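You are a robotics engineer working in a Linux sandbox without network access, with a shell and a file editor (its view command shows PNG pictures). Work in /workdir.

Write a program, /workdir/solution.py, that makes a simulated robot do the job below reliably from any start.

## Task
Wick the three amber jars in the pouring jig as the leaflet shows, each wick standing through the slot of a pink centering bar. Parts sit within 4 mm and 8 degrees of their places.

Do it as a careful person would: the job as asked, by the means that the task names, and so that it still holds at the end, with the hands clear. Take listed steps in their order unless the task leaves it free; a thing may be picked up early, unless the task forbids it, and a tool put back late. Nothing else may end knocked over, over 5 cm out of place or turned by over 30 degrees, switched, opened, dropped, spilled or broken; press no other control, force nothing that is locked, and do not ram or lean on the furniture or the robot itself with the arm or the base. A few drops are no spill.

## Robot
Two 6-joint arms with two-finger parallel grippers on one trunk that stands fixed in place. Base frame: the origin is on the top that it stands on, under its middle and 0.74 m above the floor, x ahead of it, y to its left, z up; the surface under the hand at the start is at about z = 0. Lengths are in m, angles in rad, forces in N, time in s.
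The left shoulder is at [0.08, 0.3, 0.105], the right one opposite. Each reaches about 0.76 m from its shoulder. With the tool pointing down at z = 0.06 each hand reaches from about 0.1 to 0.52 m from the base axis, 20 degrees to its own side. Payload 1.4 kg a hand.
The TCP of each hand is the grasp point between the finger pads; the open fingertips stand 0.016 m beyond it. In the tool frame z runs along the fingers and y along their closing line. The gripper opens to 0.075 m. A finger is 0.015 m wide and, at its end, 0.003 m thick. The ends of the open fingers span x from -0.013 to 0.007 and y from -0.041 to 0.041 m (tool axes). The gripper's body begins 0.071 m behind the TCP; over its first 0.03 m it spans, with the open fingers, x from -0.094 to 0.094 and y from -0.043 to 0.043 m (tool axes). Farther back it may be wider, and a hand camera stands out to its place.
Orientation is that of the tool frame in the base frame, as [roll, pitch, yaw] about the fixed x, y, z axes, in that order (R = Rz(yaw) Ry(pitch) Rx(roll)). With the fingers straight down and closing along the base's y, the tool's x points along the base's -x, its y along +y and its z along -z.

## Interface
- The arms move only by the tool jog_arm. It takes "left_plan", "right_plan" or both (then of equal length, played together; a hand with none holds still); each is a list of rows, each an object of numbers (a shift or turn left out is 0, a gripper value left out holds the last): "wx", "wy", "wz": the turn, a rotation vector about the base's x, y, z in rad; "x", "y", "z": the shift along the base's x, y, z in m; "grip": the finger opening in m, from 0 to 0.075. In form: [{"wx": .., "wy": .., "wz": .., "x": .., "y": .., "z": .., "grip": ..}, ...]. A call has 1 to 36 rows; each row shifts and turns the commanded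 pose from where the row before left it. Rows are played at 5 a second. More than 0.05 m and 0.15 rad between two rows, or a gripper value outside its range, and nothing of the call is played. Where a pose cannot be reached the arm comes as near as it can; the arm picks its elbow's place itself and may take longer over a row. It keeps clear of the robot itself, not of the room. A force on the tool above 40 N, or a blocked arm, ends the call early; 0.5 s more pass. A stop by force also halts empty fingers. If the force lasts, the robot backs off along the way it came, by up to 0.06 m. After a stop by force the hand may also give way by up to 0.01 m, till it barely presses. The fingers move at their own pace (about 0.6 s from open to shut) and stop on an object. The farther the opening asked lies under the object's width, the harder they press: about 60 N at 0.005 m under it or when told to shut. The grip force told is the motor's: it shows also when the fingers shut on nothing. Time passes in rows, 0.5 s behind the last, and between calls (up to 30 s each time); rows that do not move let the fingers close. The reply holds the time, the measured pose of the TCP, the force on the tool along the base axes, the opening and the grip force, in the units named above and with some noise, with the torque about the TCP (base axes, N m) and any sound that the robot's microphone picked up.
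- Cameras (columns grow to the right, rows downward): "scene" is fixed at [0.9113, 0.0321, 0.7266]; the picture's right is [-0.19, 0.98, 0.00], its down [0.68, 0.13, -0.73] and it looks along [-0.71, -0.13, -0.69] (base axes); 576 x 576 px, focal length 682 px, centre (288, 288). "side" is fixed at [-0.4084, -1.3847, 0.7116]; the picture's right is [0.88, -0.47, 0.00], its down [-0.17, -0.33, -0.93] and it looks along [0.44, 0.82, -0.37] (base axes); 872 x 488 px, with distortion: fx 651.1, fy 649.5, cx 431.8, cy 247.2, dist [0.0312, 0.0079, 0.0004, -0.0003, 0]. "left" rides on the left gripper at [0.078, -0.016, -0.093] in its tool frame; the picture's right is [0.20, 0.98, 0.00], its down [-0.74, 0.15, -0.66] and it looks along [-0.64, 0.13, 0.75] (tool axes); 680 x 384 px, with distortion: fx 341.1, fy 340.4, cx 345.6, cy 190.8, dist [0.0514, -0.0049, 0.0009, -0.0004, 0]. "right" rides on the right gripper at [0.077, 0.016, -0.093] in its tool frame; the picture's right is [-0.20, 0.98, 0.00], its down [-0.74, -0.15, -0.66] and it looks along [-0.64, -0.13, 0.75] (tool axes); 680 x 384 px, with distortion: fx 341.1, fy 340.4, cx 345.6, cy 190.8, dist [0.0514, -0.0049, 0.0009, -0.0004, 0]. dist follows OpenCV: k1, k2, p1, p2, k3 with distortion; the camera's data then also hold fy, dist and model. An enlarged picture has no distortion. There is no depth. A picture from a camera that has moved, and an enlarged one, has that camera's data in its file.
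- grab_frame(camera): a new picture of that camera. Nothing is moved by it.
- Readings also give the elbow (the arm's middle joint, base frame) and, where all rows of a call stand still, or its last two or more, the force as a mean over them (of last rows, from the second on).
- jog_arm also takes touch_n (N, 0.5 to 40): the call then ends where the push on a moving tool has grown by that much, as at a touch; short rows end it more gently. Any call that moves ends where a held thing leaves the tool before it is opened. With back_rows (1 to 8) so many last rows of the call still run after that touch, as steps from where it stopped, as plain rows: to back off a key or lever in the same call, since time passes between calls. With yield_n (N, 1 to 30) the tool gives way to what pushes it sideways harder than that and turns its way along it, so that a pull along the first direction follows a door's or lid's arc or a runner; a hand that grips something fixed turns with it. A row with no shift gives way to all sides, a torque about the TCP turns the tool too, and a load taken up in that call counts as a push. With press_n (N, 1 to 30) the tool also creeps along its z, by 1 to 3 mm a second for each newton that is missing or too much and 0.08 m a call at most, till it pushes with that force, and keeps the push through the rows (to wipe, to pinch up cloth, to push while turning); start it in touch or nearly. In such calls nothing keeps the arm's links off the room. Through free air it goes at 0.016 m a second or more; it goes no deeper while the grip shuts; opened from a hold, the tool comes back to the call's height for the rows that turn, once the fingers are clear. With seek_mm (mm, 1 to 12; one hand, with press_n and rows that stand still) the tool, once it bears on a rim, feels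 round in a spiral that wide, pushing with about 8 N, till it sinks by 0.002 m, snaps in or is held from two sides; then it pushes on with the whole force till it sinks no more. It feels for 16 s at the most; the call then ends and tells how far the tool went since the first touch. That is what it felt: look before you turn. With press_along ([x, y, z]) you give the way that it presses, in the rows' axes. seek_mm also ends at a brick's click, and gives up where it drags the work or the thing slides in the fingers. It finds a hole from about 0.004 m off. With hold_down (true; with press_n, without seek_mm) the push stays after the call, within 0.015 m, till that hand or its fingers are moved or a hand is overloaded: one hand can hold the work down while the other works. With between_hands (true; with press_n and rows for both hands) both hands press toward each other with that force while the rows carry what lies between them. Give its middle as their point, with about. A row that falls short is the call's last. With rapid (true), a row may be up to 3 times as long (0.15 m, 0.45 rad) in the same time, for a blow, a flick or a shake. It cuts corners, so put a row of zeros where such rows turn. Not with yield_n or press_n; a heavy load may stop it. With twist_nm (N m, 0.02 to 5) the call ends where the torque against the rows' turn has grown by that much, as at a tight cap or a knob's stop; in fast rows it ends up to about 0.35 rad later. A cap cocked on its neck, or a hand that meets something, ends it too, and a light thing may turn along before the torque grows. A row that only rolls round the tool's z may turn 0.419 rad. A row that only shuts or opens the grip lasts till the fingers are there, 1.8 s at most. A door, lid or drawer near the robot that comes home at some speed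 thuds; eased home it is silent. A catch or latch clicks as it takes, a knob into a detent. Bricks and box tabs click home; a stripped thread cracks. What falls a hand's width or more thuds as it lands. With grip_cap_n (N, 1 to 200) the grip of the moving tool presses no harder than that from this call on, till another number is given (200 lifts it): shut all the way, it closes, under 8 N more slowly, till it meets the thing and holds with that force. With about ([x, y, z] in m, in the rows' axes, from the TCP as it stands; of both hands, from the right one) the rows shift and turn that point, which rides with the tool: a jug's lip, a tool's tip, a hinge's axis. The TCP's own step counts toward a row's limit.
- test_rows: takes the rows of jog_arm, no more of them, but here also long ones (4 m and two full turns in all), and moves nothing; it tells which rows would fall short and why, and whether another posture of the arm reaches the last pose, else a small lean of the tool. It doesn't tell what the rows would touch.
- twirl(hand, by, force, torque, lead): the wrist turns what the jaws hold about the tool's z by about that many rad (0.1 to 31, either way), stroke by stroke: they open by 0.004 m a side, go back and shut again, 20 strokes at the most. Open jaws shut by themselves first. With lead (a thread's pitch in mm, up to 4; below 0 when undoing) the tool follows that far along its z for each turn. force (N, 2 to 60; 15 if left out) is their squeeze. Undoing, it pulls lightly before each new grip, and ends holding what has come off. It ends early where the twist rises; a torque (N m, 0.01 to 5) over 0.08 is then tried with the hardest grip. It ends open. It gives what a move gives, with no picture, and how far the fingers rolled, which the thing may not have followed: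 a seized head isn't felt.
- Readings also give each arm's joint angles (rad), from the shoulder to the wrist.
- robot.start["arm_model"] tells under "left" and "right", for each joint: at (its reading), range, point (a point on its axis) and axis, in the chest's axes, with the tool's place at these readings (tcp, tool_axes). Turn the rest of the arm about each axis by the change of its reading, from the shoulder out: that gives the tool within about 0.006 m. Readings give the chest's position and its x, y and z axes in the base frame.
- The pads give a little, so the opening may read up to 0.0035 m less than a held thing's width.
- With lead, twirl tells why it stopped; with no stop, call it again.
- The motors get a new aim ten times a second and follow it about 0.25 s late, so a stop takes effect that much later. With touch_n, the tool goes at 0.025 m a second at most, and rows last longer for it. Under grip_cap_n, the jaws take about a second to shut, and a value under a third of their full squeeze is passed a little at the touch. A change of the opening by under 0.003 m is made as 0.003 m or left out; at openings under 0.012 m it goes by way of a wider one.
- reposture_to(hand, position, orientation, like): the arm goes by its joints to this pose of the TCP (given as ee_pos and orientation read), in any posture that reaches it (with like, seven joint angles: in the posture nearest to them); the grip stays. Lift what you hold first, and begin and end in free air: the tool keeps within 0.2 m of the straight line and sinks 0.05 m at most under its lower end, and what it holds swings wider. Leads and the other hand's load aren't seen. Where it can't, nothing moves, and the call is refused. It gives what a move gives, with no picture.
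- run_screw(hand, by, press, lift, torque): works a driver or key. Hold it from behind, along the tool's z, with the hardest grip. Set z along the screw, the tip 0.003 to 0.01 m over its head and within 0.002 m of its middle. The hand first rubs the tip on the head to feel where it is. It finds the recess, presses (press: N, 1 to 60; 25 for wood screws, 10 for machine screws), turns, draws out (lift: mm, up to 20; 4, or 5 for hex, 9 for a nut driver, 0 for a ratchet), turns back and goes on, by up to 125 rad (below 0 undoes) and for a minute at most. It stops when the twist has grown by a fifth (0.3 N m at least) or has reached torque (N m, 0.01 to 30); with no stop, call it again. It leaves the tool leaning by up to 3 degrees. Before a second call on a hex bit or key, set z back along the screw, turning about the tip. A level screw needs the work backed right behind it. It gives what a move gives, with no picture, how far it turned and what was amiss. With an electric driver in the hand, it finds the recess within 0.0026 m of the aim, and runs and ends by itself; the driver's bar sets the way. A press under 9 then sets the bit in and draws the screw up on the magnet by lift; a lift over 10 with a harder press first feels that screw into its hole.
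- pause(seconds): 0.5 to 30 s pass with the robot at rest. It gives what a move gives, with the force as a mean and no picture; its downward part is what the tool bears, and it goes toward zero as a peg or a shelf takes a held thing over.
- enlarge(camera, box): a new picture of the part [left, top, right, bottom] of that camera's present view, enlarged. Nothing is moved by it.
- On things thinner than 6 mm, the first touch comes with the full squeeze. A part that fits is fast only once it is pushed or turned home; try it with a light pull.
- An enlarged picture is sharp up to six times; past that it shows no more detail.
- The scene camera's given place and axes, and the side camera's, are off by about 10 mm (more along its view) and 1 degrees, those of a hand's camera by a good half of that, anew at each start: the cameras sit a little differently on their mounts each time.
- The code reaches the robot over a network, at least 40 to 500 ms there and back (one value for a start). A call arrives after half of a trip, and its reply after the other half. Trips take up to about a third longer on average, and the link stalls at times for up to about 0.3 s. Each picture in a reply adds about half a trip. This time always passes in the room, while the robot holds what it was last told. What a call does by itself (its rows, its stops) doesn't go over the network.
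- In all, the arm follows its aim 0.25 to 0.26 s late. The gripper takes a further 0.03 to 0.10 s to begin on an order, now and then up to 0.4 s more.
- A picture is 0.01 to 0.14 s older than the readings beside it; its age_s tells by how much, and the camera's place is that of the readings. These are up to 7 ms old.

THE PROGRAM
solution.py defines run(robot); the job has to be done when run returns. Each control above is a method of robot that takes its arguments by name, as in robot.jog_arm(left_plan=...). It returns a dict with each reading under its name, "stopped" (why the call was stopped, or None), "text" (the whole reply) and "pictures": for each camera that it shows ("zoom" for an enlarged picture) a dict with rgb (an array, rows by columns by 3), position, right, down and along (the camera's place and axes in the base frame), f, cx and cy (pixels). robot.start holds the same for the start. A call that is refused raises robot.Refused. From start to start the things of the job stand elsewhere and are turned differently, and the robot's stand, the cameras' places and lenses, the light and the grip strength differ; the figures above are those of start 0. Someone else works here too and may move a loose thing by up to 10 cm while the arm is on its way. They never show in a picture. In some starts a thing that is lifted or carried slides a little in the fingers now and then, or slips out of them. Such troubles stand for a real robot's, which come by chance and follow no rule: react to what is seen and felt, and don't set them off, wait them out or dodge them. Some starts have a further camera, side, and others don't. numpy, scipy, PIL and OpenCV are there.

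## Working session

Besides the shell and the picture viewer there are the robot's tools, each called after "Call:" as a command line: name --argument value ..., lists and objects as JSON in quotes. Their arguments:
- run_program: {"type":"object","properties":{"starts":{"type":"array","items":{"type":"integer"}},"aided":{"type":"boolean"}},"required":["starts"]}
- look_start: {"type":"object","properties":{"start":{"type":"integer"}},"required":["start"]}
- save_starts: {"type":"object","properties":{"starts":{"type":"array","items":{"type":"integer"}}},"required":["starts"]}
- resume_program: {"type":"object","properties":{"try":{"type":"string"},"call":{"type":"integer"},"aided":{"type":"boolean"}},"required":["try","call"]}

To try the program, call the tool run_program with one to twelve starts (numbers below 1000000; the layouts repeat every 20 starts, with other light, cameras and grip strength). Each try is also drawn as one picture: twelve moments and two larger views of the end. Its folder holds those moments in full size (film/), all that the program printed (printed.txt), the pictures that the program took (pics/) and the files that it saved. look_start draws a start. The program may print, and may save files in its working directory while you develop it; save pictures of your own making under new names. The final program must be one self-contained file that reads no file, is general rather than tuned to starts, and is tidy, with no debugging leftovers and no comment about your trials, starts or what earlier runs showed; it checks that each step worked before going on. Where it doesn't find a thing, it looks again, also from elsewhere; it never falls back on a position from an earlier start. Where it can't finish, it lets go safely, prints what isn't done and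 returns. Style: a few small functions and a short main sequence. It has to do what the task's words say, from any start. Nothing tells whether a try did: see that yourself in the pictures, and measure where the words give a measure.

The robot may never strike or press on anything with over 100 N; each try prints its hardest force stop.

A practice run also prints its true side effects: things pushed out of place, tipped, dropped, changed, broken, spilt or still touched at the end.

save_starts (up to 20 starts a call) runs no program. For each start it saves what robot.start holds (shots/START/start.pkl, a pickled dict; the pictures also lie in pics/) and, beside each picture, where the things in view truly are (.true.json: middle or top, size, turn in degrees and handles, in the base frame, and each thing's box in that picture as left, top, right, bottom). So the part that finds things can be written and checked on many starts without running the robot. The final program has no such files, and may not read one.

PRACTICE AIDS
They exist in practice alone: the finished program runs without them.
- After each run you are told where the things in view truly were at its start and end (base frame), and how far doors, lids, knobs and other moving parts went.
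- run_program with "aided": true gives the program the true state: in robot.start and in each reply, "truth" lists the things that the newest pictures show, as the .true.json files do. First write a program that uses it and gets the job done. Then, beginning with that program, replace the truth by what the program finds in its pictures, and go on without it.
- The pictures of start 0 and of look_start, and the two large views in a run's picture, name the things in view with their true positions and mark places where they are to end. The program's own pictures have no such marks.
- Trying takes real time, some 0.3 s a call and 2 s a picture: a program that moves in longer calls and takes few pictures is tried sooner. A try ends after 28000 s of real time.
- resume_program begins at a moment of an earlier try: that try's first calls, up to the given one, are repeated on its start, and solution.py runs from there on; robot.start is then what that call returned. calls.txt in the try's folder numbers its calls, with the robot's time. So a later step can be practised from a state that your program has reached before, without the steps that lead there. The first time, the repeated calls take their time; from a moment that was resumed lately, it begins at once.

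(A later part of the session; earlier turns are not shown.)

```bash
cd /workdir; cat src/a_geometry.py src/b_shapes.py src/c_vision.py
```

```text
"""Wicks three jars: jars into the jig's pockets, a wick into each jar, a centering bar over each wick.

The jig, as the cameras show it, fixes the frame, and each arm's errors are learnt from pictures of it.
Things are found by their colour and measured by fitting their edges: before a grip, in the hand, and in place.
A step that does not work out raises Trouble; the job then goes on from what a new look shows.
"""
import itertools
from collections import defaultdict, namedtuple

import cv2
import numpy as np
from numpy.linalg import inv, norm
from scipy.spatial import ConvexHull
from scipy.spatial.transform import Rotation

MM, DEG = 0.001, np.pi / 180
X, Y, Z = np.eye(3)


# ---------------------------------------------------------------- poses

def rot(vector):
    return cv2.Rodrigues(np.array(vector, float))[0]


def rotvec(R):
    return Rotation.from_matrix(R[:3, :3]).as_rotvec()


def pose(place=(0, 0, 0), R=np.eye(3)):
    T = np.eye(4)
    T[:3, :3], T[:3, 3] = R, place
    return T


def from_twist(twist):
    return pose(twist[:3], rot(twist[3:]))


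def to_twist(T):
    return np.r_[T[:3, 3], rotvec(T)]


def apply(T, points):
    return np.asarray(points) @ T[:3, :3].T + T[:3, 3]


def shifted(T, shift):
    return pose(T[:3, 3] + shift, T[:3, :3])


def unit(v):
    return v / (norm(v, axis=-1, keepdims=True) + 1e-12)


def spread(mm, degrees):
    """Covariance of a twist from its standard deviations."""
    return np.diag(np.r_[np.ones(3) * mm * MM, np.ones(3) * degrees * DEG] ** 2)


def reframed(cov, T):
    """The covariance of a twist about the frame T, as seen from the frame that T is given in."""
    R = T[:3, :3]
    slopes = np.block([[R, np.cross(T[:3, 3], R.T).T], [0 * R, R]])
    return slopes @ cov @ slopes.T


# ---------------------------------------------------------------- shapes (mm)

SHARP, ROUND, HOLE, PLAIN = range(4)


class Shape:
    """Convex solids of one colour, with points along their edges.

    An edge row holds: point, tangent, the normals of its two faces, kind.
    The last `plain` solids have no colour to go by; glass shows its colour only `rim` inside its outline.
    """

    def __init__(self, colour, solids, spacing=2.0, holes=(), plain=0, rim=0):
        self.colour, self.rim = colour, rim * MM
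        self.corners = [np.array(solid, float) * MM for solid in solids]
        self.planes, rows = [], list(holes)
        for index, corners in enumerate(self.corners):
            hull = ConvexHull(corners)
            self.planes.append(np.unique(hull.equations.round(6), axis=0))
            for i, k in itertools.product(range(len(hull.simplices)), range(3)):
                j = hull.neighbors[i, k]
                n1, n2 = hull.equations[[i, j], :3]
                if i < j and n1 @ n2 < 1 - 1e-6:
                    a, b = corners[np.delete(hull.simplices[i], k)] / MM
                    kind = PLAIN if index >= len(solids) - plain else ROUND if n1 @ n2 > 0.9 else SHARP
                    rows += edge(a, b, n1, n2, kind, spacing)
        self.edges = np.array(rows)
        self.cloud = np.unique(np.vstack([*self.corners, self.edges[::len(rows) // 120 + 1, :3]]), axis=0)
        self.middle = (self.cloud.min(0) + self.cloud.max(0)) / 2
        self.radius = norm(self.cloud - self.middle, axis=1).max()

    def distance(self, points):
        """A lower bound of each point's distance from the shape; below 0 inside it."""
        return np.min([(points @ planes[:, :3].T + planes[:, 3]).max(-1) for planes in self.planes], 0)


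def edge(a, b, n1, n2, kind, spacing):
    """The rows of a straight edge from a to b."""
    a, b = np.array(a, float), np.array(b, float)
    count = max(1, round(norm(b - a) / spacing))
    return [np.r_[(a + (b - a) * (i + 0.5) / count) * MM, unit(b - a), n1, n2, kind] for i in range(count)]


def box(xs, ys, zs):
    return list(itertools.product(xs, ys, zs))


def ring(radius, z, count=60):
    return [(radius * np.cos(a), radius * np.sin(a), z) for a in np.arange(count) * 2 * np.pi / count]


def mouth(x, radius, z, chamfer):
    """The edges of a round, chamfered hole in a top face."""
    rows = []
    for out in np.array(ring(1, 0)):
        along, slope = np.cross(Z, out), unit(Z - out)
        rows.append(np.r_[(x * X + radius * out + (z - chamfer) * Z) * MM, along, slope, -out, HOLE])
        rows.append(np.r_[(x * X + (radius + chamfer) * out + z * Z) * MM, along, Z, slope, ROUND])
    return rows


def slot(half_x, half_y, z):
    """The edges of an oblong hole in a face that looks along the sign of z."""
    corners = [np.array([sx * half_x, sy * half_y, z]) for sx, sy in ((1, 1), (-1, 1), (-1, -1), (1, -1))]
    return [row for a, b in zip(corners, corners[1:] + corners[:1])
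            for row in edge(a, b, np.sign(z) * Z, -unit((a + b) * (X + Y)), HOLE, 1.0)]


POCKETS, BOARD_TOP, JIG_TOP = (-88, 0, 88), 0.012, 0.034
JIG = Shape('wood', [box((-135, 135), (-42, 42), (0, 22))], 3.0,
            [row for x in POCKETS for row in mouth(x, 28.7, 22, 1.6)])
BOARD = Shape('grey', [box((-250, 250), (-65, 215), (-12, 0))], 8.0)
JAR = Shape('amber', [ring(28, -30) + ring(28, 30)], 3.0, rim=3.5)
WICK = Shape('wick', [box((-0.9, 0.9), (-6.35, 6.35), (-39, 46)), box((-11, 11), (-11, 11), (-46, -45))], 1.5, plain=1)
BOSS = [(x, np.clip(y, -12, 12), z) for x, y, z in ring(24.4, -3) + ring(24, -8) if abs(y) < 12.5]
BAR = Shape('pink', [box((-38, 38), (-12, 12), (-3, 8)), BOSS], 2.0, slot(1.8, 7.4, 8) + slot(3.7, 9.4, -8))


def finger(side):
    """A finger in the tool's frame, from cuts through it: z, its span along x, its span along y."""
    levels = [(13.3, 6.6, -5.3, 0, 2.8), (-13.4, 6.7, -28.1, 0.75, 7.5),
              (-55, 7, -66.3, 3.5, 24.7), (-78, 8, -86, 3, 26)]
    cuts = [box((near, far), (side * inner, side * outer), (z,)) for z, near, far, inner, outer in levels]
    shape = Shape('black', [a + b for a, b in zip(cuts, cuts[1:])], 1.5)
    height, steep, kind = shape.edges[:, 2], np.abs(shape.edges[:, 5]) > 0.3, shape.edges[:, 12]
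    shape.edges = shape.edges[(steep | (height > 0.012)) & (height > -0.05) & (kind == SHARP)]
    return shape


FINGERS = {side: finger(side) for side in (1, -1)}
PALM = Shape('black', [box((-96, 12), (-48, 48), (-104, -69)), box((-76, -10), (-33, 33), (-200, -102)),
                       box((-120, -76), (-33, 33), (-200, -135))], 10)
CAMERA = Shape('black', [box((-18, 18), (-17, 17), (-30, 4)), box((-12, 12), (0, 95), (-30, -8))], 6)
LINK = Shape('white', [box((-35, 35), (-40, 40), (-35, 290))], 15)
SHOULDER = Shape('black', [ring(42, 0, 12) + ring(42, 135, 12)], 15)
TRUNK = Shape('black', [ring(55, 0, 12) + ring(55, 90, 12), box((-25, 25), (-25, 25), (90, 700))], 20)
LEAFLET = Shape('white', [box((-260, 260), (238, 450), (-12,)) + box((-260, 260), (345, 390), (255,))], 20)


# ---------------------------------------------------------------- vision

class Body:
    """Something with a pose. With a covariance the pose may be fitted; with a parent it rides on that."""

    def __init__(self, T, shape=None, cov=None, parent=None):
        self.shape, self.parent = shape, parent
        self.expect(T, cov)

    def expect(self, T, cov):
        self.local, self.prior, self.cov, self.doubt = T, T, cov, cov

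    @property
    def T(self):
        return self.local if self.parent is None else self.parent.T @ self.local

    def surprise(self):
        """The squared distance from the prior, in standard deviations."""
        off = to_twist(inv(self.prior) @ self.local)
        return off @ inv(self.cov) @ off

    def chain(self):
        return [self] + (self.parent.chain() if self.parent else [])


def ramp(value, low, high):
    return np.clip((value - low) / (high - low), 0, 1)


def colour_map(rgb, colour):
    """How well each pixel fits a named colour, from 0 to 1, with the hue of glaring pixels set right."""
    hue, sat, value = cv2.split(cv2.cvtColor(rgb, cv2.COLOR_RGB2HSV))
    hue = (hue + 90) % 360 - 90
    glare = ramp(value, 0.92, 0.98)
    hue -= glare * ramp(sat, 0.6, 0.45) * 0.7 * np.clip(hue - np.clip(hue, -40, 36), -22, 26)
    sat = sat * value / (value + 0.03)
    if colour == 'pink':
        return ramp(hue, -65, -50) * ramp(hue, 0, -8) * ramp(sat, 0.15, 0.3)
    if colour == 'amber':
        return ramp(hue, -15, -5) * ramp(hue, 37, 29) * ramp(sat, 0.3, 0.6)
    if colour == 'wick':
        return ramp(hue, 3, 12) * ramp(hue - 11 * glare, 38, 31) * ramp(sat, 0.3, 0.55)
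    if colour == 'wood':
        return ramp(hue, 22, 30) * ramp(hue, 55, 47) * ramp(sat, 0.03, 0.35) ** 0.6
    if colour == 'black':
        return ramp(value, 0.6, 0.2) * ramp(sat * value, 0.15, 0.08)
    return ramp(sat, 0.3, 0.12) * ramp(value, 0.1, 0.25)


class View(Body):
    """A picture without distortion, with the pose of its camera and what may block its sight."""

    def __init__(self, picture, T, parent, blockers=()):
        super().__init__(T, parent=parent)
        self.focal = np.array([picture['f'], picture.get('fy', picture['f'])])
        self.centre = np.array([picture['cx'], picture['cy']]) - 0.5
        self.image = np.ascontiguousarray(picture['rgb'], np.uint8)
        if 'dist' in picture:
            K = np.array([[self.focal[0], 0, self.centre[0]], [0, self.focal[1], self.centre[1]], [0, 0, 1]])
            self.image = cv2.undistort(self.image, K, np.array(picture['dist'], float))
        self.border = np.array([20, 10] if 'dist' in picture else [0, 0])
        self.size, self.blockers, self.white = np.array(self.image.shape[1::-1]), list(blockers), 255

    def project(self, points):
        """The points' pixels and depths."""
        local = apply(inv(self.T), points)
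        depth = np.maximum(local[..., 2], 1e-3)
        return local[..., :2] / depth[..., None] * self.focal + self.centre, depth

    def inside(self, pixels, margin=5):
        return np.all((pixels > self.border + margin) & (pixels < self.size - 1 - self.border - margin), axis=-1)

    def sees(self, points, others, but=None):
        """Which points lie in the picture with nothing known before them."""
        pixels, depth = self.project(points)
        eye, seen = self.T[:3, 3], self.inside(pixels) & (depth > 0.02)
        rays, distance = unit(points - eye), norm(points - eye, axis=1)
        for body in [*self.blockers, *others]:
            if body is not but:
                seen[seen] = first_hit(eye, rays[seen], body, MM) > distance[seen] - 0.002
        return seen

    def patch(self, pixels, margin):
        """The part of the picture round the pixels, and where they lie in it."""
        low = np.clip(pixels.reshape(-1, 2).min(0) - margin, 0, self.size - 2).astype(int)
        high = np.clip(pixels.reshape(-1, 2).max(0) + margin, low + 2, self.size).astype(int)
        rgb = np.minimum(self.image[low[1]:high[1], low[0]:high[0]] / np.float32(self.white), 1)
        return cv2.GaussianBlur(rgb, (0, 0), 0.6), pixels - low

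    def sample(self, colour, pixels, blur):
        """Red, green, blue and the fit to the colour at an array of pixels."""
        rgb, pixels = self.patch(pixels, 3 * blur + 4)
        layer = np.dstack([np.sqrt(rgb + 0.02), colour_map(rgb, colour)])
        layer = cv2.GaussianBlur(layer, (2 * round(2.5 * blur) + 1,) * 2, blur) if blur > 0.7 else layer
        table = pixels.reshape(-1, *pixels.shape[-2:]).astype(np.float32)
        values = cv2.remap(layer, table, None, cv2.INTER_LINEAR, borderMode=cv2.BORDER_REPLICATE)
        return values.reshape(*pixels.shape[:-1], 4)


def first_hit(origin, rays, body, grow=0.0):
    """How far each ray runs before it enters the body."""
    back = inv(body.T)
    origin, rays = apply(back, origin), rays @ back[:3, :3].T
    nearest = np.full(len(rays), np.inf)
    offset = body.shape.middle - origin
    close = np.flatnonzero(offset @ offset - np.maximum(rays @ offset, 0) ** 2 < (body.shape.radius + 2 * grow) ** 2)
    for planes in body.shape.planes if len(close) else []:
        rate = rays[close] @ planes[:, :3].T
        run = (grow - planes[:, :3] @ origin - planes[:, 3]) / np.where(np.abs(rate) < 1e-9, 1e-9, rate)
        enter, leave = np.where(rate < 0, run, 0).max(1), np.where(rate >= 0, run, np.inf).min(1)
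        nearest[close] = np.minimum(nearest[close], np.where(enter < leave, enter, np.inf))
    return nearest


class Contour:
    """The edges of a thing that a view should show, and the colour steps found near them."""

    def __init__(self, view, thing, others):
        self.view, self.thing = view, thing
        rows, T, eye = thing.shape.edges, thing.T, view.T[:3, 3]
        points, kind = apply(T, rows[:, :3]), rows[:, 12]
        tangent, n1, n2 = (rows[:, i:i + 3] @ T[:3, :3].T for i in (3, 6, 9))
        rays = unit(points - eye)
        front1, front2 = np.sum(n1 * rays, 1) < 0, np.sum(n2 * rays, 1) < 0
        pixels, depth = view.project(points)
        keep = np.where(kind == ROUND, front1 != front2, np.where(kind == HOLE, front1, front1 | front2))
        crosswise = norm(np.cross(tangent, rays), axis=1) > 0.2
        keep = np.flatnonzero(keep & view.inside(pixels) & (depth > 0.02) & crosswise)
        distance = norm(points - eye, axis=1)
        keep = keep[first_hit(eye, rays[keep], thing) > distance[keep] - 0.004]
        self.possible = len(keep)
        keep = keep[view.sees(points[keep], others, thing)]
        out = unit(np.cross(tangent[keep], rays[keep]))
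        out *= np.sign(np.sum(out * (n1 + n2)[keep], 1))[:, None]
        self.local, self.pixels = rows[keep, :3], pixels[keep]
        self.scale = view.focal[0] / depth[keep]
        along = view.project(points[keep] + 1e-4 * tangent[keep])[0] - self.pixels
        self.normal = unit(along[:, ::-1] * (1, -1))
        outward = view.project(points[keep] + 1e-4 * out)[0] - self.pixels
        self.normal *= np.sign(np.sum(self.normal * outward, 1))[:, None]
        self.inset = thing.shape.rim * self.scale[:, None] * self.normal
        beside = unit(points[keep] + 0.5 * MM * out - eye)
        self.hole, self.plain = kind[keep] == HOLE, kind[keep] == PLAIN
        self.outline = np.isinf(first_hit(eye, beside, thing)) & ~self.plain

    def scan(self, span):
        """Finds the colour steps within span (m) of each edge point, and weighs them."""
        self.span = np.maximum(span * self.scale, 2.5)
        step = self.span / 12
        offsets = step[:, None] * np.arange(-18, 19)
        across = self.pixels[:, None] + offsets[..., None] * self.normal[:, None]
        along = self.normal[:, None, ::-1] * (1, -1) * np.maximum(step, 1.2)[:, None, None]
        lines = np.array([across - along, across, across + along, across - self.inset[:, None]])
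        samples = self.view.sample(self.thing.shape.colour, lines, np.median(step))
        profile = samples[:3].mean(0)
        slope = (profile[:, 4:, :3] - profile[:, :-4, :3])[:, 3:-3]
        light = slope.mean(2)
        strength = np.sqrt(light ** 2 + 3 * np.sum((slope - light[..., None]) ** 2, 2))
        before, here, after = strength[:, :-2], strength[:, 1:-1], strength[:, 2:]
        peak = (here >= before) & (here > after)
        between = (after - before) / (4 * here - 2 * before - 2 * after + 1e-9)
        self.found = offsets[:, 6:-6] + step[:, None] * peak * between
        inner, outer = np.maximum(profile, samples[3])[:, :-12, 3], profile[:, 12:, 3]
        parting = np.clip(inner - outer, 0, 1)
        fits = np.where(self.outline[:, None], 0.15 + 0.35 * inner + 0.5 * parting, 0.1 + 0.4 * inner)
        fits = np.where(self.hole[:, None], 0.1 + 0.7 * (light[:, 1:-1] < 0), fits)
        fits[self.plain] = 0.4
        rank = np.sqrt(here / (here.max(1, keepdims=True) + 1e-9))
        self.weight = peak * fits * here ** 2 / (here ** 2 + 0.04 ** 2) * rank

    def match(self, width):
        """Per edge point: the miss in pixels, its trust, and how the miss grows as the point moves."""
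        points = apply(self.thing.T, self.local)
        pixels, depth = self.view.project(points)
        misses = self.found - np.sum((pixels - self.pixels) * self.normal, 1)[:, None]
        likely = self.weight * np.exp(-0.5 * (misses / (width * self.span[:, None])) ** 2)
        rows, best = np.arange(len(points)), likely.argmax(1)
        gain = self.normal * self.view.focal
        gain = np.c_[gain, -np.sum(gain * (pixels - self.view.centre) / self.view.focal, 1)] / depth[:, None]
        return misses[rows, best], likely[rows, best], points, gain @ self.view.T[:3, :3].T


def contours(pairs, others):
    return [c for c in (Contour(view, thing, others) for view, thing in pairs) if len(c.local) > 3]


def refine(bodies, pairs, others, spans):
    """Moves the bodies till the edges of each (view, thing) pair lie on those in the picture."""
    size = 6 * len(bodies)
    for span in spans:
        seen = contours(pairs, others)
        for contour in seen:
            contour.scan(span * MM)
        for width in (0.6, 0.45, 0.33, 0.25):
            stiffness, pull = np.zeros((size, size)), np.zeros(size)
            for contour in seen:
                miss, trust, points, gain = contour.match(width)
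                J = np.zeros((len(miss), size))
                for i, body in enumerate(bodies):
                    sign = (body in contour.thing.chain()) - (body in contour.view.chain())
                    R, origin = body.T[:3, :3], body.T[:3, 3]
                    J[:, 6 * i:6 * i + 6] = sign * np.c_[gain @ R, np.cross(points - origin, gain) @ R]
                noise = 1.0 + (0.3 * MM * contour.scale) ** 2 + (0.2 * contour.span) ** 2
                weight = trust / (trust + 0.15) / noise
                stiffness += J.T @ (J * weight[:, None])
                pull += J.T @ (miss * weight)
            for i, body in enumerate(bodies):
                part, hold = slice(6 * i, 6 * i + 6), inv(body.cov)
                stiffness[part, part] += hold
                pull[part] -= hold @ to_twist(inv(body.prior) @ body.local)
            for body, twist in zip(bodies, np.linalg.solve(stiffness, pull).reshape(-1, 6)):
                body.local = body.local @ from_twist(twist)
    for i, body in enumerate(bodies):
        body.doubt = inv(stiffness)[6 * i:6 * i + 6, 6 * i:6 * i + 6]


def search(body, pairs, others, spans, tries=600):
    """Draws poses of one body about its prior and homes in on the one whose outlines part the colours best."""
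    rng, cov = np.random.default_rng(0), body.cov
    for span in spans:
        twists = rng.multivariate_normal(np.zeros(6), cov, tries, method='cholesky')
        twists[0] = 0
        turns = Rotation.from_rotvec(twists[:, 3:]).as_matrix()
        off = twists + to_twist(inv(body.prior) @ body.local)
        scores, count = np.zeros(tries), 1
        for c in contours(pairs, others):
            pick = np.flatnonzero(c.outline)[::max(1, c.outline.sum() // 120)]
            if not len(pick):
                continue
            points = apply(inv(body.T) @ c.thing.T, c.local[pick])
            if body in c.thing.chain():
                points = points @ turns.transpose(0, 2, 1) + twists[:, None, :3]
            else:
                points = (points - twists[:, None, :3]) @ turns
            pixels = c.view.project(apply(body.T, points))[0]
            reach = max(span * MM * np.median(c.scale), 1.5)
            sides = np.array([pixels - c.inset[pick] / 2 + k * reach * c.normal[pick] for k in (-1, 1)])
            inner, outer = c.view.sample(c.thing.shape.colour, sides, 0.6 * reach)[..., 3]
            scores += np.sum((inner - outer) * c.view.inside(pixels, 0), 1)
            count += len(pick)
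        scores = scores / count - 0.004 * np.sum(off @ inv(body.cov) * off, 1)
        best = twists[np.argsort(-scores)[:tries // 25]]
        body.local = body.local @ from_twist(best[:5].mean(0))
        cov = np.cov(best.T) + 0.15 * cov


def seek(body, pairs, others, span, tries=1000):
    """Like search, but by the colour steps within span (mm) of all edges; colour alone misleads on glass."""
    rng, cov, tables, slopes = np.random.default_rng(0), body.cov, [], []
    for contour in contours(pairs, others):
        contour.scan(span * MM)
        _, _, points, gain = contour.match(1)
        R, origin = body.T[:3, :3], body.T[:3, 3]
        slopes.append(np.c_[gain @ R, np.cross(points - origin, gain) @ R] * 12 / contour.span[:, None])
        tables.append(np.max(contour.weight[:, None] * np.exp(-0.5 * (np.arange(-16, 17)[:, None] - (
            contour.found * 12 / contour.span[:, None])[:, None]) ** 2), 2))
    if tables:
        table, slope, best = np.vstack(tables), np.vstack(slopes), np.zeros((1, 6))
        for _ in range(5):
            twists = best[rng.integers(len(best), size=tries)]
            twists += rng.multivariate_normal(np.zeros(6), cov, tries, method='cholesky')
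            off = twists + to_twist(inv(body.prior) @ body.local)
            scores = table[np.arange(len(table)), np.clip(twists @ slope.T + 16.5, 0, 32).astype(int)].mean(1)
            scores -= 0.003 * np.sum(off @ inv(body.cov) * off, 1)
            best, cov = twists[np.argsort(-scores)[:tries // 40]], cov / 5
        body.local = body.local @ from_twist(best[0])


def agreement(pairs, others, span=2, outlines=True):
    """How well the pictures bear out the holes and outlines (0 to 1), and the share of the edges in sight."""
    trusts, shown, possible = [np.zeros(1 if outlines else 6)], 0, 1
    for view, thing in pairs:
        c = Contour(view, thing, others)
        shown, possible = shown + len(c.local), possible + c.possible
        if len(c.local) > 3:
            c.scan(span * MM)
            trusts.append(c.match(0.3)[1][c.outline & outlines | c.hole])
    return np.concatenate(trusts).mean(), shown / possible
```

```bash
cd /workdir; cat src/d_chain.py src/e_arm.py src/f_kinds.py
```

```text
# ---------------------------------------------------------------- kinematics

JOINTS = [0, 1, 3, 4, 5, 6]
ERROR_SIZES = np.r_[[2.5 * DEG] * 6,                          # joint zeros
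                    0.02, 0.02, 0.008, [1 * DEG] * 3,         # the arm's foot
                    [0.7 * DEG] * 6,                          # sag per N m
                    [0.7 * MM] * 3, [0.2 * DEG] * 3,          # the tool
                    [0.5 * MM] * 3, [0.12 * DEG] * 3]         # the rest, which holds near one posture only


def tool_down(heading, pitch=0.0):
    """Fingers down, the camera looking along the heading, the tips swung ahead by the pitch."""
    return rot(heading * Z) @ rot(-pitch * Y) @ np.diag([-1.0, 1, -1])


class Chain:
    """An arm's kinematics, with errors (joint zeros, base, tool, sag) that are learnt from its camera."""

    def __init__(self, start, side):
        model, chest = start['arm_model'][side], np.array(start['chest position'])
        self.at, self.limits = np.array(model['at'])[JOINTS], np.array(model['range'])[JOINTS]
        self.points, self.axes = np.array(model['point'])[JOINTS] + chest, unit(np.array(model['axis'])[JOINTS])
        self.tool = pose(model['tcp'] + chest, Rotation.from_matrix(np.array(model['tool_axes']).T).as_matrix())
        self.errors, self.cov = np.zeros(30), np.diag(ERROR_SIZES ** 2)

    def frames(self, q, base=np.eye(4)):
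        """Tool poses, joint points and joint axes for rows of joint angles."""
        T, points, axes = np.tile(base, (len(q), 1, 1)), [], []
        for angle, point, axis in zip((q - self.at).T, self.points, self.axes):
            points.append(T[:, :3, :3] @ point + T[:, :3, 3])
            axes.append(T[:, :3, :3] @ axis)
            step = np.tile(np.eye(4), (len(q), 1, 1))
            step[:, :3, :3] = Rotation.from_rotvec(np.outer(angle, axis)).as_matrix()
            step[:, :3, 3] = point - step[:, :3, :3] @ point
            T = T @ step
        return T @ self.tool, np.stack(points, 1), np.stack(axes, 1)

    def true_frames(self, q, errors=None):
        """The same with the errors applied."""
        zeros, base, sag, tool, rest = (self.errors if errors is None else errors).reshape(5, 6)
        T, points, axes = self.frames(q + zeros)
        lever = (T @ [-0.03, 0, -0.12, 1])[:, None, :3] - points
        load = np.sum(np.cross(lever, -12 * Z) * axes, -1)
        foot = pose(self.points[0])
        T, points, axes = self.frames(q + zeros + sag * load, foot @ from_twist(base) @ inv(foot))
        return T @ from_twist(tool + rest), points, axes

    def solve(self, poses, frames=None, near=None):
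        """Joint angles for tool poses, and how far they stay from their limits (below 0: out of reach)."""
        poses, frames = np.reshape(poses, (-1, 4, 4)), frames or self.true_frames
        wrist = (poses @ [-0.04, 0, -0.17, 1])[:, :2] - self.points[0, :2]
        bearing = np.arctan2(wrist[:, 1], wrist[:, 0])
        roll = (np.arctan2(-poses[:, 0, 1], poses[:, 1, 1]) - bearing + np.pi) % (2 * np.pi) - np.pi
        q = np.tile(self.at if near is None else near, (len(poses), 1))
        if near is None:
            q[:, 0], q[:, 5] = bearing * self.axes[0, 2], roll * np.sign(self.axes[5, 2])
        for _ in range(25):
            T, points, axes = frames(q)
            turn = Rotation.from_matrix(poses[:, :3, :3] @ T[:, :3, :3].transpose(0, 2, 1)).as_rotvec()
            miss = np.c_[poses[:, :3, 3] - T[:, :3, 3], 0.3 * turn]
            if np.abs(miss).max() < 1e-5:
                break
            J = np.concatenate([np.cross(axes, T[:, None, :3, 3] - points), 0.3 * axes], -1)
            step = np.linalg.solve(J @ J.transpose(0, 2, 1) + 1e-5 * np.eye(6), J @ miss[..., None])[..., 0]
            q = q + step * 0.5 / np.maximum(np.abs(step).max(1, keepdims=True), 0.5)
        margin = np.minimum(q - self.limits[:, 0], self.limits[:, 1] - q).min(1)
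        return q, np.where(np.abs(miss).max(1) < 2e-4, margin, -1)

    def predict(self, q):
        """The true tool pose, its covariance, and its slopes by the errors."""
        T = self.true_frames(q[None])[0][0]
        slopes = np.transpose([to_twist(inv(T) @ self.true_frames(q[None], self.errors + step)[0][0]) / 1e-4
                               for step in 1e-4 * np.eye(30)])
        return T, slopes @ self.cov @ slopes.T + spread(0.15, 0.04), slopes

    def learn(self, q, hand):
        """Kalman step from a hand that was fitted to pictures with predict() as its prior."""
        T, cov, slopes = self.predict(q)
        gain = self.cov @ slopes.T @ inv(cov)
        change = gain @ to_twist(inv(T) @ hand.T)
        self.cov = self.cov - gain @ (cov - hand.doubt) @ gain.T
        self.cov += np.diag((0.002 * ERROR_SIZES) ** 2) + np.diag((0.03 * change) ** 2)
        self.errors = self.errors + change

    def forget(self, turned):
        """Lets the posture-bound errors fade as the joints turn."""
        keep = np.r_[np.ones(24), np.full(6, np.exp(-turned / 0.6))]
        self.errors = self.errors * keep
        self.cov = self.cov * np.outer(keep, keep) + np.diag((1 - keep ** 2) * ERROR_SIZES ** 2)


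# ---------------------------------------------------------------- arms

OPEN, TOUCH = 0.075, 6.5
TIPS = np.array([0, 0, 0.013])


class Trouble(Exception):
    """A step did not work out."""


def camera_pose(picture):
    axes = np.column_stack([picture['right'], picture['down'], picture['along']])
    return pose(picture['position'], Rotation.from_matrix(axes).as_matrix())


def clearance(parts, obstacles, enough=0.03):
    """About the least distance between any of the parts and any obstacle or the table."""
    least = enough
    placed = [(other.shape, other.T) for other in obstacles]
    middles = np.array([apply(T, shape.middle) for shape, T in placed]).reshape(-1, 3)
    radii = np.array([shape.radius for shape, _ in placed])
    for part in parts:
        here = part.T
        least = min(least, apply(here, part.shape.cloud)[:, 2].min())
        apart = norm(middles - apply(here, part.shape.middle), axis=1) - radii - part.shape.radius
        for i in np.flatnonzero(apart < least):
            shape, T = placed[i]
            between = inv(T) @ here
            least = min(least, shape.distance(apply(between, part.shape.cloud)).min(),
                        part.shape.distance(apply(inv(between), shape.cloud)).min())
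    return least


def rows_between(start, end, stride, swing):
    """Equal rows for jog_arm, none longer than the stride and the swing."""
    shift, turn = end[:3, 3] - start[:3, 3], rotvec(end[:3, :3] @ start[:3, :3].T)
    count = int(max(norm(shift) / stride, norm(turn) / swing)) + 1
    return [dict(zip(('x', 'y', 'z', 'wx', 'wy', 'wz'), (np.r_[shift, turn] / count).tolist())) for _ in range(count)]


class Arm:
    """One arm, moved by true tool poses in the jig's world."""

    def __init__(self, cell, side, start):
        self.cell, self.side, self.sign = cell, side, 1 if side == 'left' else -1
        self.chain, self.q, self.load, self.fixes, self.trail = Chain(start, side), None, None, 0, []
        self.read(start)
        self.lens = start['pictures'][side]
        self.mount = inv(self.reading) @ camera_pose(self.lens)

    def read(self, reply):
        """Takes over a reply's readings."""
        value = lambda name: reply[f'{self.side}_{name}']
        self.reading = pose(value('ee_pos'), Rotation.from_euler('xyz', value('orientation')).as_matrix())
        self.gap, self.force = value('finger_gap'), np.array(value('contact_force'))
        q = self.chain.solve(self.reading, self.chain.frames, np.array(value('joint angles'))[JOINTS])[0][0]
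        self.chain.forget(0 if self.q is None else norm(q - self.q))
        self.q = q
        self.renew()

    def renew(self):
        """Works out where hand and shoulder truly are."""
        T, cov, _ = self.chain.predict(self.q)
        self.hand = Body(T, cov=cov)
        self.shoulder = Body(pose((self.chain.points[0] + self.chain.errors[6:9]) * (X + Y)), SHOULDER)
        if self.load:
            self.load.parent = self.hand

    def parts(self, hand, gap):
        """Two fingers, palm and camera of the hand."""
        fingers = [Body(pose(side * gap / 2 * Y), shape, parent=hand) for side, shape in FINGERS.items()]
        return fingers + [Body(np.eye(4), PALM, parent=hand), Body(self.mount, CAMERA, parent=hand)]

    def links(self, q):
        """Upper arm and forearm at these joint angles."""
        _, (points,), (axes,) = self.chain.true_frames(q[None])
        lines = [(points[i], unit(points[i + 1] - points[i])) for i in (1, 2)]
        return [Body(pose(at, np.column_stack([np.cross(axes[1], way), axes[1], way])), LINK) for at, way in lines]

    def bearing(self, point):
        return np.arctan2(*(point - self.shoulder.T[:3, 3])[1::-1])

    def reachable(self, T):
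        """The pose, leaned outward no more than it takes to reach it."""
        axis = rot(self.bearing(T[:3, 3]) * Z) @ -Y
        poses = [pose(T[:3, 3], rot(axis * lean * DEG) @ T[:3, :3]) for lean in range(0, 60, 3)]
        margin = self.chain.solve(poses)[1]
        return poses[np.argmax(np.minimum(margin, 4 * DEG))]

    def lookout(self, x, y, heading, pitch, z=0.19):
        """A pose to look from; y and the heading (degrees) count toward the arm's own side."""
        place = np.array([x, self.sign * y, z])
        roll = np.clip(self.sign * heading * DEG - self.bearing(place), -95 * DEG, 95 * DEG)
        return self.reachable(pose(place, tool_down(self.bearing(place) + roll, pitch * DEG)))

    def jog(self, rows):
        """Plays rows; returns why they were stopped, if they were."""
        for first in range(0, len(rows), 36):
            reply = self.cell.robot.jog_arm(**{self.side + '_plan': rows[first:first + 36]})
            for arm in self.cell.arms:
                arm.read(reply)
            if self.load and (not self.holds(self.load.grasp) or 'left the tool' in (reply['stopped'] or '')):
                lost, self.load = self.load, None
                self.cell.forget(lost)
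                raise Trouble(f'a {lost.kind.name} slipped out of the fingers')
            if reply['stopped']:
                return reply['stopped']

    def rows(self, path, stride, swing=0.12):
        """The rows that lead through a path of joint angles."""
        poses = [self.reading, *self.chain.frames(path)[0]]
        return [row for a, b in zip(poses, poses[1:]) for row in rows_between(a, b, stride, swing)]

    def may_go(self, T, nearer):
        """Whether the arm gets to the pose, and by so much nearer, without meeting the robot itself."""
        posts = [self.cell.trunk] + [arm.shoulder for arm in self.cell.arms]
        way = min(((post.T - T)[:3, 3] * (X + Y) for post in posts), key=norm)
        if norm(way) > 0.2:
            return True
        q = self.chain.solve(shifted(T, nearer * unit(way)))[0][0]
        rows = self.rows(np.linspace(self.q, q, 9)[1:], 1, 4)
        return 'meet' not in self.cell.robot.test_rows(**{self.side + '_plan': rows})['text']

    def step(self, T, stride=0.008):
        """A short straight move."""
        q, margin = self.chain.solve(T, near=self.q)
        if margin[0] < -2 * DEG:
            raise Trouble(f'the {self.side} arm cannot reach its aim')
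        rows = self.rows(q, stride)
        self.trail += rows
        return self.jog(rows)

    def retrace(self, mark):
        """Undoes the steps since the trail was this long, and with them any push that they built up."""
        self.jog([{axis: -value for axis, value in row.items()} for row in self.trail[mark:][::-1]])

    def settle(self, T, within=0.6 * MM, tries=5):
        """Corrects what the soft joints fell short by."""
        for _ in range(tries):
            miss = to_twist(inv(T) @ self.hand.T)
            if norm(miss[:3]) < within and norm(miss[3:]) < 15 * within:
                break
            if self.step(T):
                raise Trouble(f'the {self.side} arm was stopped')

    def advance(self, T, stride=0.005):
        """Goes straight to T in short steps and stops where something holds it back; returns how far short it is."""
        start, lag = self.hand.T, 0
        way, along = to_twist(inv(start) @ T), unit((T - start)[:3, 3])
        count = int(norm(way[:3]) / stride) + 1
        short = lambda aim: (aim - self.hand.T)[:3, 3] @ along
        for k in range(1, count + 4):
            aim = start @ from_twist(way * min(1, k / count))
            stopped = self.step(aim)
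            lag += short(aim)
            if stopped or -self.force @ along > TOUCH or lag > 0.012 or k >= count and short(T) < 0.6 * MM:
                break
        return short(T)

    def grip(self, gap):
        if gap == 0 or abs(gap - self.gap) > 0.002:
            self.jog([{'grip': float(gap)}, {'x': 0.0}])

    def holds(self, grasp):
        return max(grasp.width - 0.005, 0.1 * MM) < self.gap < grasp.width + 0.003

    def room(self, T, gap, obstacles, load=None):
        """The clearance that the hand and its load would have at this pose."""
        hand = Body(T)
        carried = [Body(load.local, load.shape, parent=hand)] if load else []
        return clearance(self.parts(hand, gap) + carried, obstacles)

    def route(self, goal, height):
        """Joint angles along a way up to the height, across, and down to the goal."""
        legs = []
        for T in (self.hand.T, goal):
            rises = np.linspace(0, max(height - T[2, 3], 0), int(max(height - T[2, 3], 0) / 0.02) + 2)[1:]
            legs.append(self.chain.solve([self.reachable(shifted(T, rise * Z)) for rise in rises])[0])
        count = int(np.abs(legs[1][-1] - legs[0][-1]).max() / 0.07) + 2
        return np.vstack([legs[0][:-1], np.linspace(legs[0][-1], legs[1][-1], count), legs[1][-2::-1],
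                          self.chain.solve(goal)[0]])

    def travel(self, goal, lowest=0.0):
        """Goes to the goal by the lowest way that keeps clear of everything known."""
        self.cell.aim = goal
        if self.chain.solve(goal)[1][0] < -2 * DEG:
            raise Trouble(f'the {self.side} arm cannot reach its aim')
        obstacles = self.cell.obstacles(self, [self.load])
        room = lambda T: self.room(T, self.gap, obstacles, self.load)
        ends = [(T[:3, 3], room(T)) for T in (self.hand.T, goal)]
        best = None
        for height in np.arange(max(lowest, min(self.hand.T[2, 3], goal[2, 3])), 0.33, 0.025):
            path = self.route(goal, height)
            poses = self.chain.true_frames(path)[0]
            lack = max(min(0.018, *(gap + 0.3 * norm(T[:3, 3] - at) - MM for at, gap in ends)) - room(T) for T in poses)
            if best is None or lack < best[0] - MM:
                best = lack, path
            if lack <= 0:
                break
        if best[0] > 0.012:
            raise Trouble(f'the {self.side} arm finds no free way')
        if self.jog(self.rows(best[1], 0.025)):
            raise Trouble(f'the {self.side} arm was stopped on its way')


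# ---------------------------------------------------------------- the parts

def probes(inner, outer):
    """Points that should (+1) and should not (-1) show a thing's colour, its origin first."""
    return np.array([(*p, 1) for p in [(0, 0, 0), *inner]] + [(*p, -1) for p in outer]) * (MM, MM, MM, 1)


def turned(degrees):
    return pose(R=rot(np.array(degrees) * DEG))


Take = namedtuple('Take', 'cost T gap')


class Grasp:
    """The tool's pose in a part's frame, from where the fingertips touch it (mm), turned and then pitched.

    The fingers may come in askew by one of the slack angles: shutting, they turn the part square.
    Set down on the board, the grasp's frame is turned by `down`; from there the part settles by itself.
    """

    def __init__(self, touch, pitch, width, cost, turn=(0, 0, 0), slack=((0, 0, 0),), down=(0, 0, 0)):
        frame = pose(np.array(touch) * MM) @ turned(turn)
        tool = pose(R=tool_down(0, pitch * DEG)) @ pose(-TIPS)
        self.T, self.down, self.width = frame @ tool, (turned(down) @ inv(frame))[:3, :3], width * MM
        self.takes = [Take(cost + (norm(skew) / 10) ** 2 + tight, frame @ turned(skew) @ tool,
                           min(OPEN, (width + spare + 0.3 * norm(skew)) * MM))
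                      for skew in slack for tight, spare in ((0, 18), (1.5, 9))]


class Kind:
    """One sort of part: how it looks, rests, is gripped and goes into its place.

    seat: its height over the board when in place. entry: how far above that it first meets the work.
    `grasps` take it to its place; `helpers` only serve to set it down in a handier way.
    """

    def __init__(self, name, shape, probes, rests, turns, seat, entry, grasps, helpers):
        self.name, self.shape, self.probes = name, shape, probes
        self.rests = [turned(turn)[:3, :3] for turn in rests]
        self.turns = [turned(360 * i / turns * Z) for i in range(turns)]
        self.ups = [rest[2] @ turn[:3, :3] for rest in self.rests for turn in self.turns] + [-Z]
        self.seat, self.entry, self.grasps, self.helpers = seat * MM, entry * MM, grasps, helpers

    def settled(self, R):
        """The nearest way of resting on a level surface."""
        up = max(self.ups, key=lambda up: up @ R[2])
        return R @ rot(unit(np.cross(up, R[2])) * np.arccos(min(1, up @ R[2])))

    def stands(self, grasp):
        """Whether it ends upright when set down from this grasp."""
        return self.settled(grasp.down)[2, 2] > 0.5

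    def resting(self, R, spot, ground):
        """The pose in which it meets the ground, let down over a spot."""
        points = self.shape.cloud @ R.T + spot * (X + Y)
        return pose((*spot[:2], np.max(ground(points) - points[:, 2])), R)


ROLLS, TWISTS = box(range(-21, 22, 7), (0,), (0,)), box((0,), (0,), (-14, 0, 14))
SKEWS = box(range(-35, 36, 7), (0,), (-20, 0, 20))
JARS = Kind(
    'jar', JAR, probes(ring(23, -24, 6) + ring(23, 24, 6), ring(42, 0, 6)),
    rests=[(0, 0, 0), (0, 90, 0)], turns=24, seat=36, entry=16,
    grasps=[Grasp((0, 0, 4), pitch, 56, abs(pitch - 10) / 30) for pitch in (0, 10, 20, 30, 45)],
    helpers=[Grasp((0, 0, 0), pitch, 56, 1 + abs(lean) / 12, down=(0, lean, 0)) for pitch, lean in
             ((45, 0), (55, 0), (-45, 0), (-55, -8), (105, 90), (-75, -90), (135, 90), (-135, -90))]
    + [Grasp((0, -side * 12, 0), 0, 60, 10, (side * 90, 0, 0), down=(0, -15, 0)) for side in (1, -1)])
WICKS = Kind(
    'wick', WICK, probes(box((0,), (0,), (-32, -20, -10, 10, 20, 32, 42)),
                         ring(16, 10, 4) + 2 * box((0,), (0,), (-62, 62))),
    rests=[(0, 0, 0), (0, 96, 0), (93, 0, 0)], turns=2, seat=57, entry=56,
    grasps=[Grasp((0, 0, 29), pitch, 1.8, abs(pitch - 12) / 15, (0, 0, 90)) for pitch in (10, 15, 20, 25, 35, 45, 55)],
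    helpers=[Grasp((0, 0, 0), pitch, width, 1, (0, 0, turn), TWISTS)
             for width, turn in ((12.7, 0), (1.8, 90)) for pitch in (60, -56)]
    + [Grasp((np.sign(pitch) * deep, 0, -18), pitch, width, 8, (0, 0, turn), TWISTS, (0, np.sign(pitch) * 95, 0))
       for deep, width, turn in ((3, 12.7, 0), (0, 1.8, 90)) for pitch in (110, -80)])
BARS = Kind(
    'bar', BAR, probes(box((-33, -17, 17, 33), (-8, 8), (2,)),
                       box((-25, 25), (-24, 24), (0,)) + box((-50, 50), (0,), (0,))),
    rests=[(0, 0, 0), (90, 0, 0), (180, 0, 0)], turns=2, seat=69, entry=42,
    grasps=[Grasp((0, 0, z), pitch, 24, abs(pitch - 10) / 30 + max(z, 0), slack=ROLLS)
            for pitch in (-10, 0, 10, 20) for z in (-1.5, 1.5)],
    helpers=[Grasp((x, 0, 1), pitch, 24, 2 + abs(x) / 10, slack=SKEWS) for x in (0, 25, -25) for pitch in (0, 20, 38)]
    + [Grasp((x, side * 3, z), pitch, width, abs(pitch) / 30 + abs(x) / 10,
             (-side * 90, 0, 0), SKEWS, (-side * 52, 0, 0))
       for x, z, width, pitches in ((0, 0, 16, (-15, 0, 15, 30, 42)), (-22, 0, 16, (-15, 0, 15, 30, 42)),
                                    (21, 0, 16, (-10, 0, 10)), (32, 2.5, 11, (-10, 0, 10)))
       for pitch in pitches for side in (1, -1)]
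    + [Grasp((x, 0, 1), pitch, 24, 2, (180, 0, 0), ROLLS, (0, lean, 0))
       for x, pitch, lean in ((27, -36, -106), (-27, 40, 106))]
    + [Grasp((x, 0, 2), pitch, 24, 10, (180, 0, 0), SKEWS) for x in (0, 25, -25) for pitch in (0, 30)])
KINDS = JARS, WICKS, BARS


class Thing(Body):
    """A jar, wick or bar.

    level: it rests on one flat surface. sure: its top is known. pushed: it has to be set into its place again.
    """

    def __init__(self, kind, T, level):
        super().__init__(T, kind.shape)
        self.kind, self.level, self.sure, self.pushed = kind, level, kind is not JARS, False
        self.grasp, self.seatings = None, 0
        self.loosen(5)

    @property
    def upright(self):
        return self.T[2, 2] > 0.75

    def loosen(self, mm):
        """Expects it to rest within about so many millimetres of where it was.

        A jar's turn about its axis does not show, a wick's only faintly.
        """
        T = pose(self.T[:3, 3], self.kind.settled(self.T[:3, :3])) if self.level else self.T
        hidden = self.kind is JARS and (abs(T[2, 2]) > 0.5 or not self.level) or self.kind is WICKS and mm < 2
        spin = 0.1 if hidden else 3 * mm
        if self.level:
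            cov = reframed(spread((mm, mm, 0.7), (0.7, 0.7, spin)), pose(R=T[:3, :3].T))
        else:
            cov = spread(mm, (2 * mm, 2 * mm, spin))
        self.parent = None
        self.expect(T, cov)

    def grip(self, arm, local, mm):
        """Expects it between the pads: slid a little, swung if held off its middle, canted if they stand too wide."""
        cant = 2.5 * mm if arm.gap > self.grasp.width - 0.15 * MM else 0.6
        swing = mm * max(1.2, norm(arm.hand.T[:2, :3] @ (local[:3, 3] - TIPS)) / 0.008)
        self.parent, self.level = arm.hand, False
        self.expect(local, reframed(spread((mm, 0.3, mm), (cant, swing, 0.6)), inv(local) @ pose(TIPS / 2)))
```

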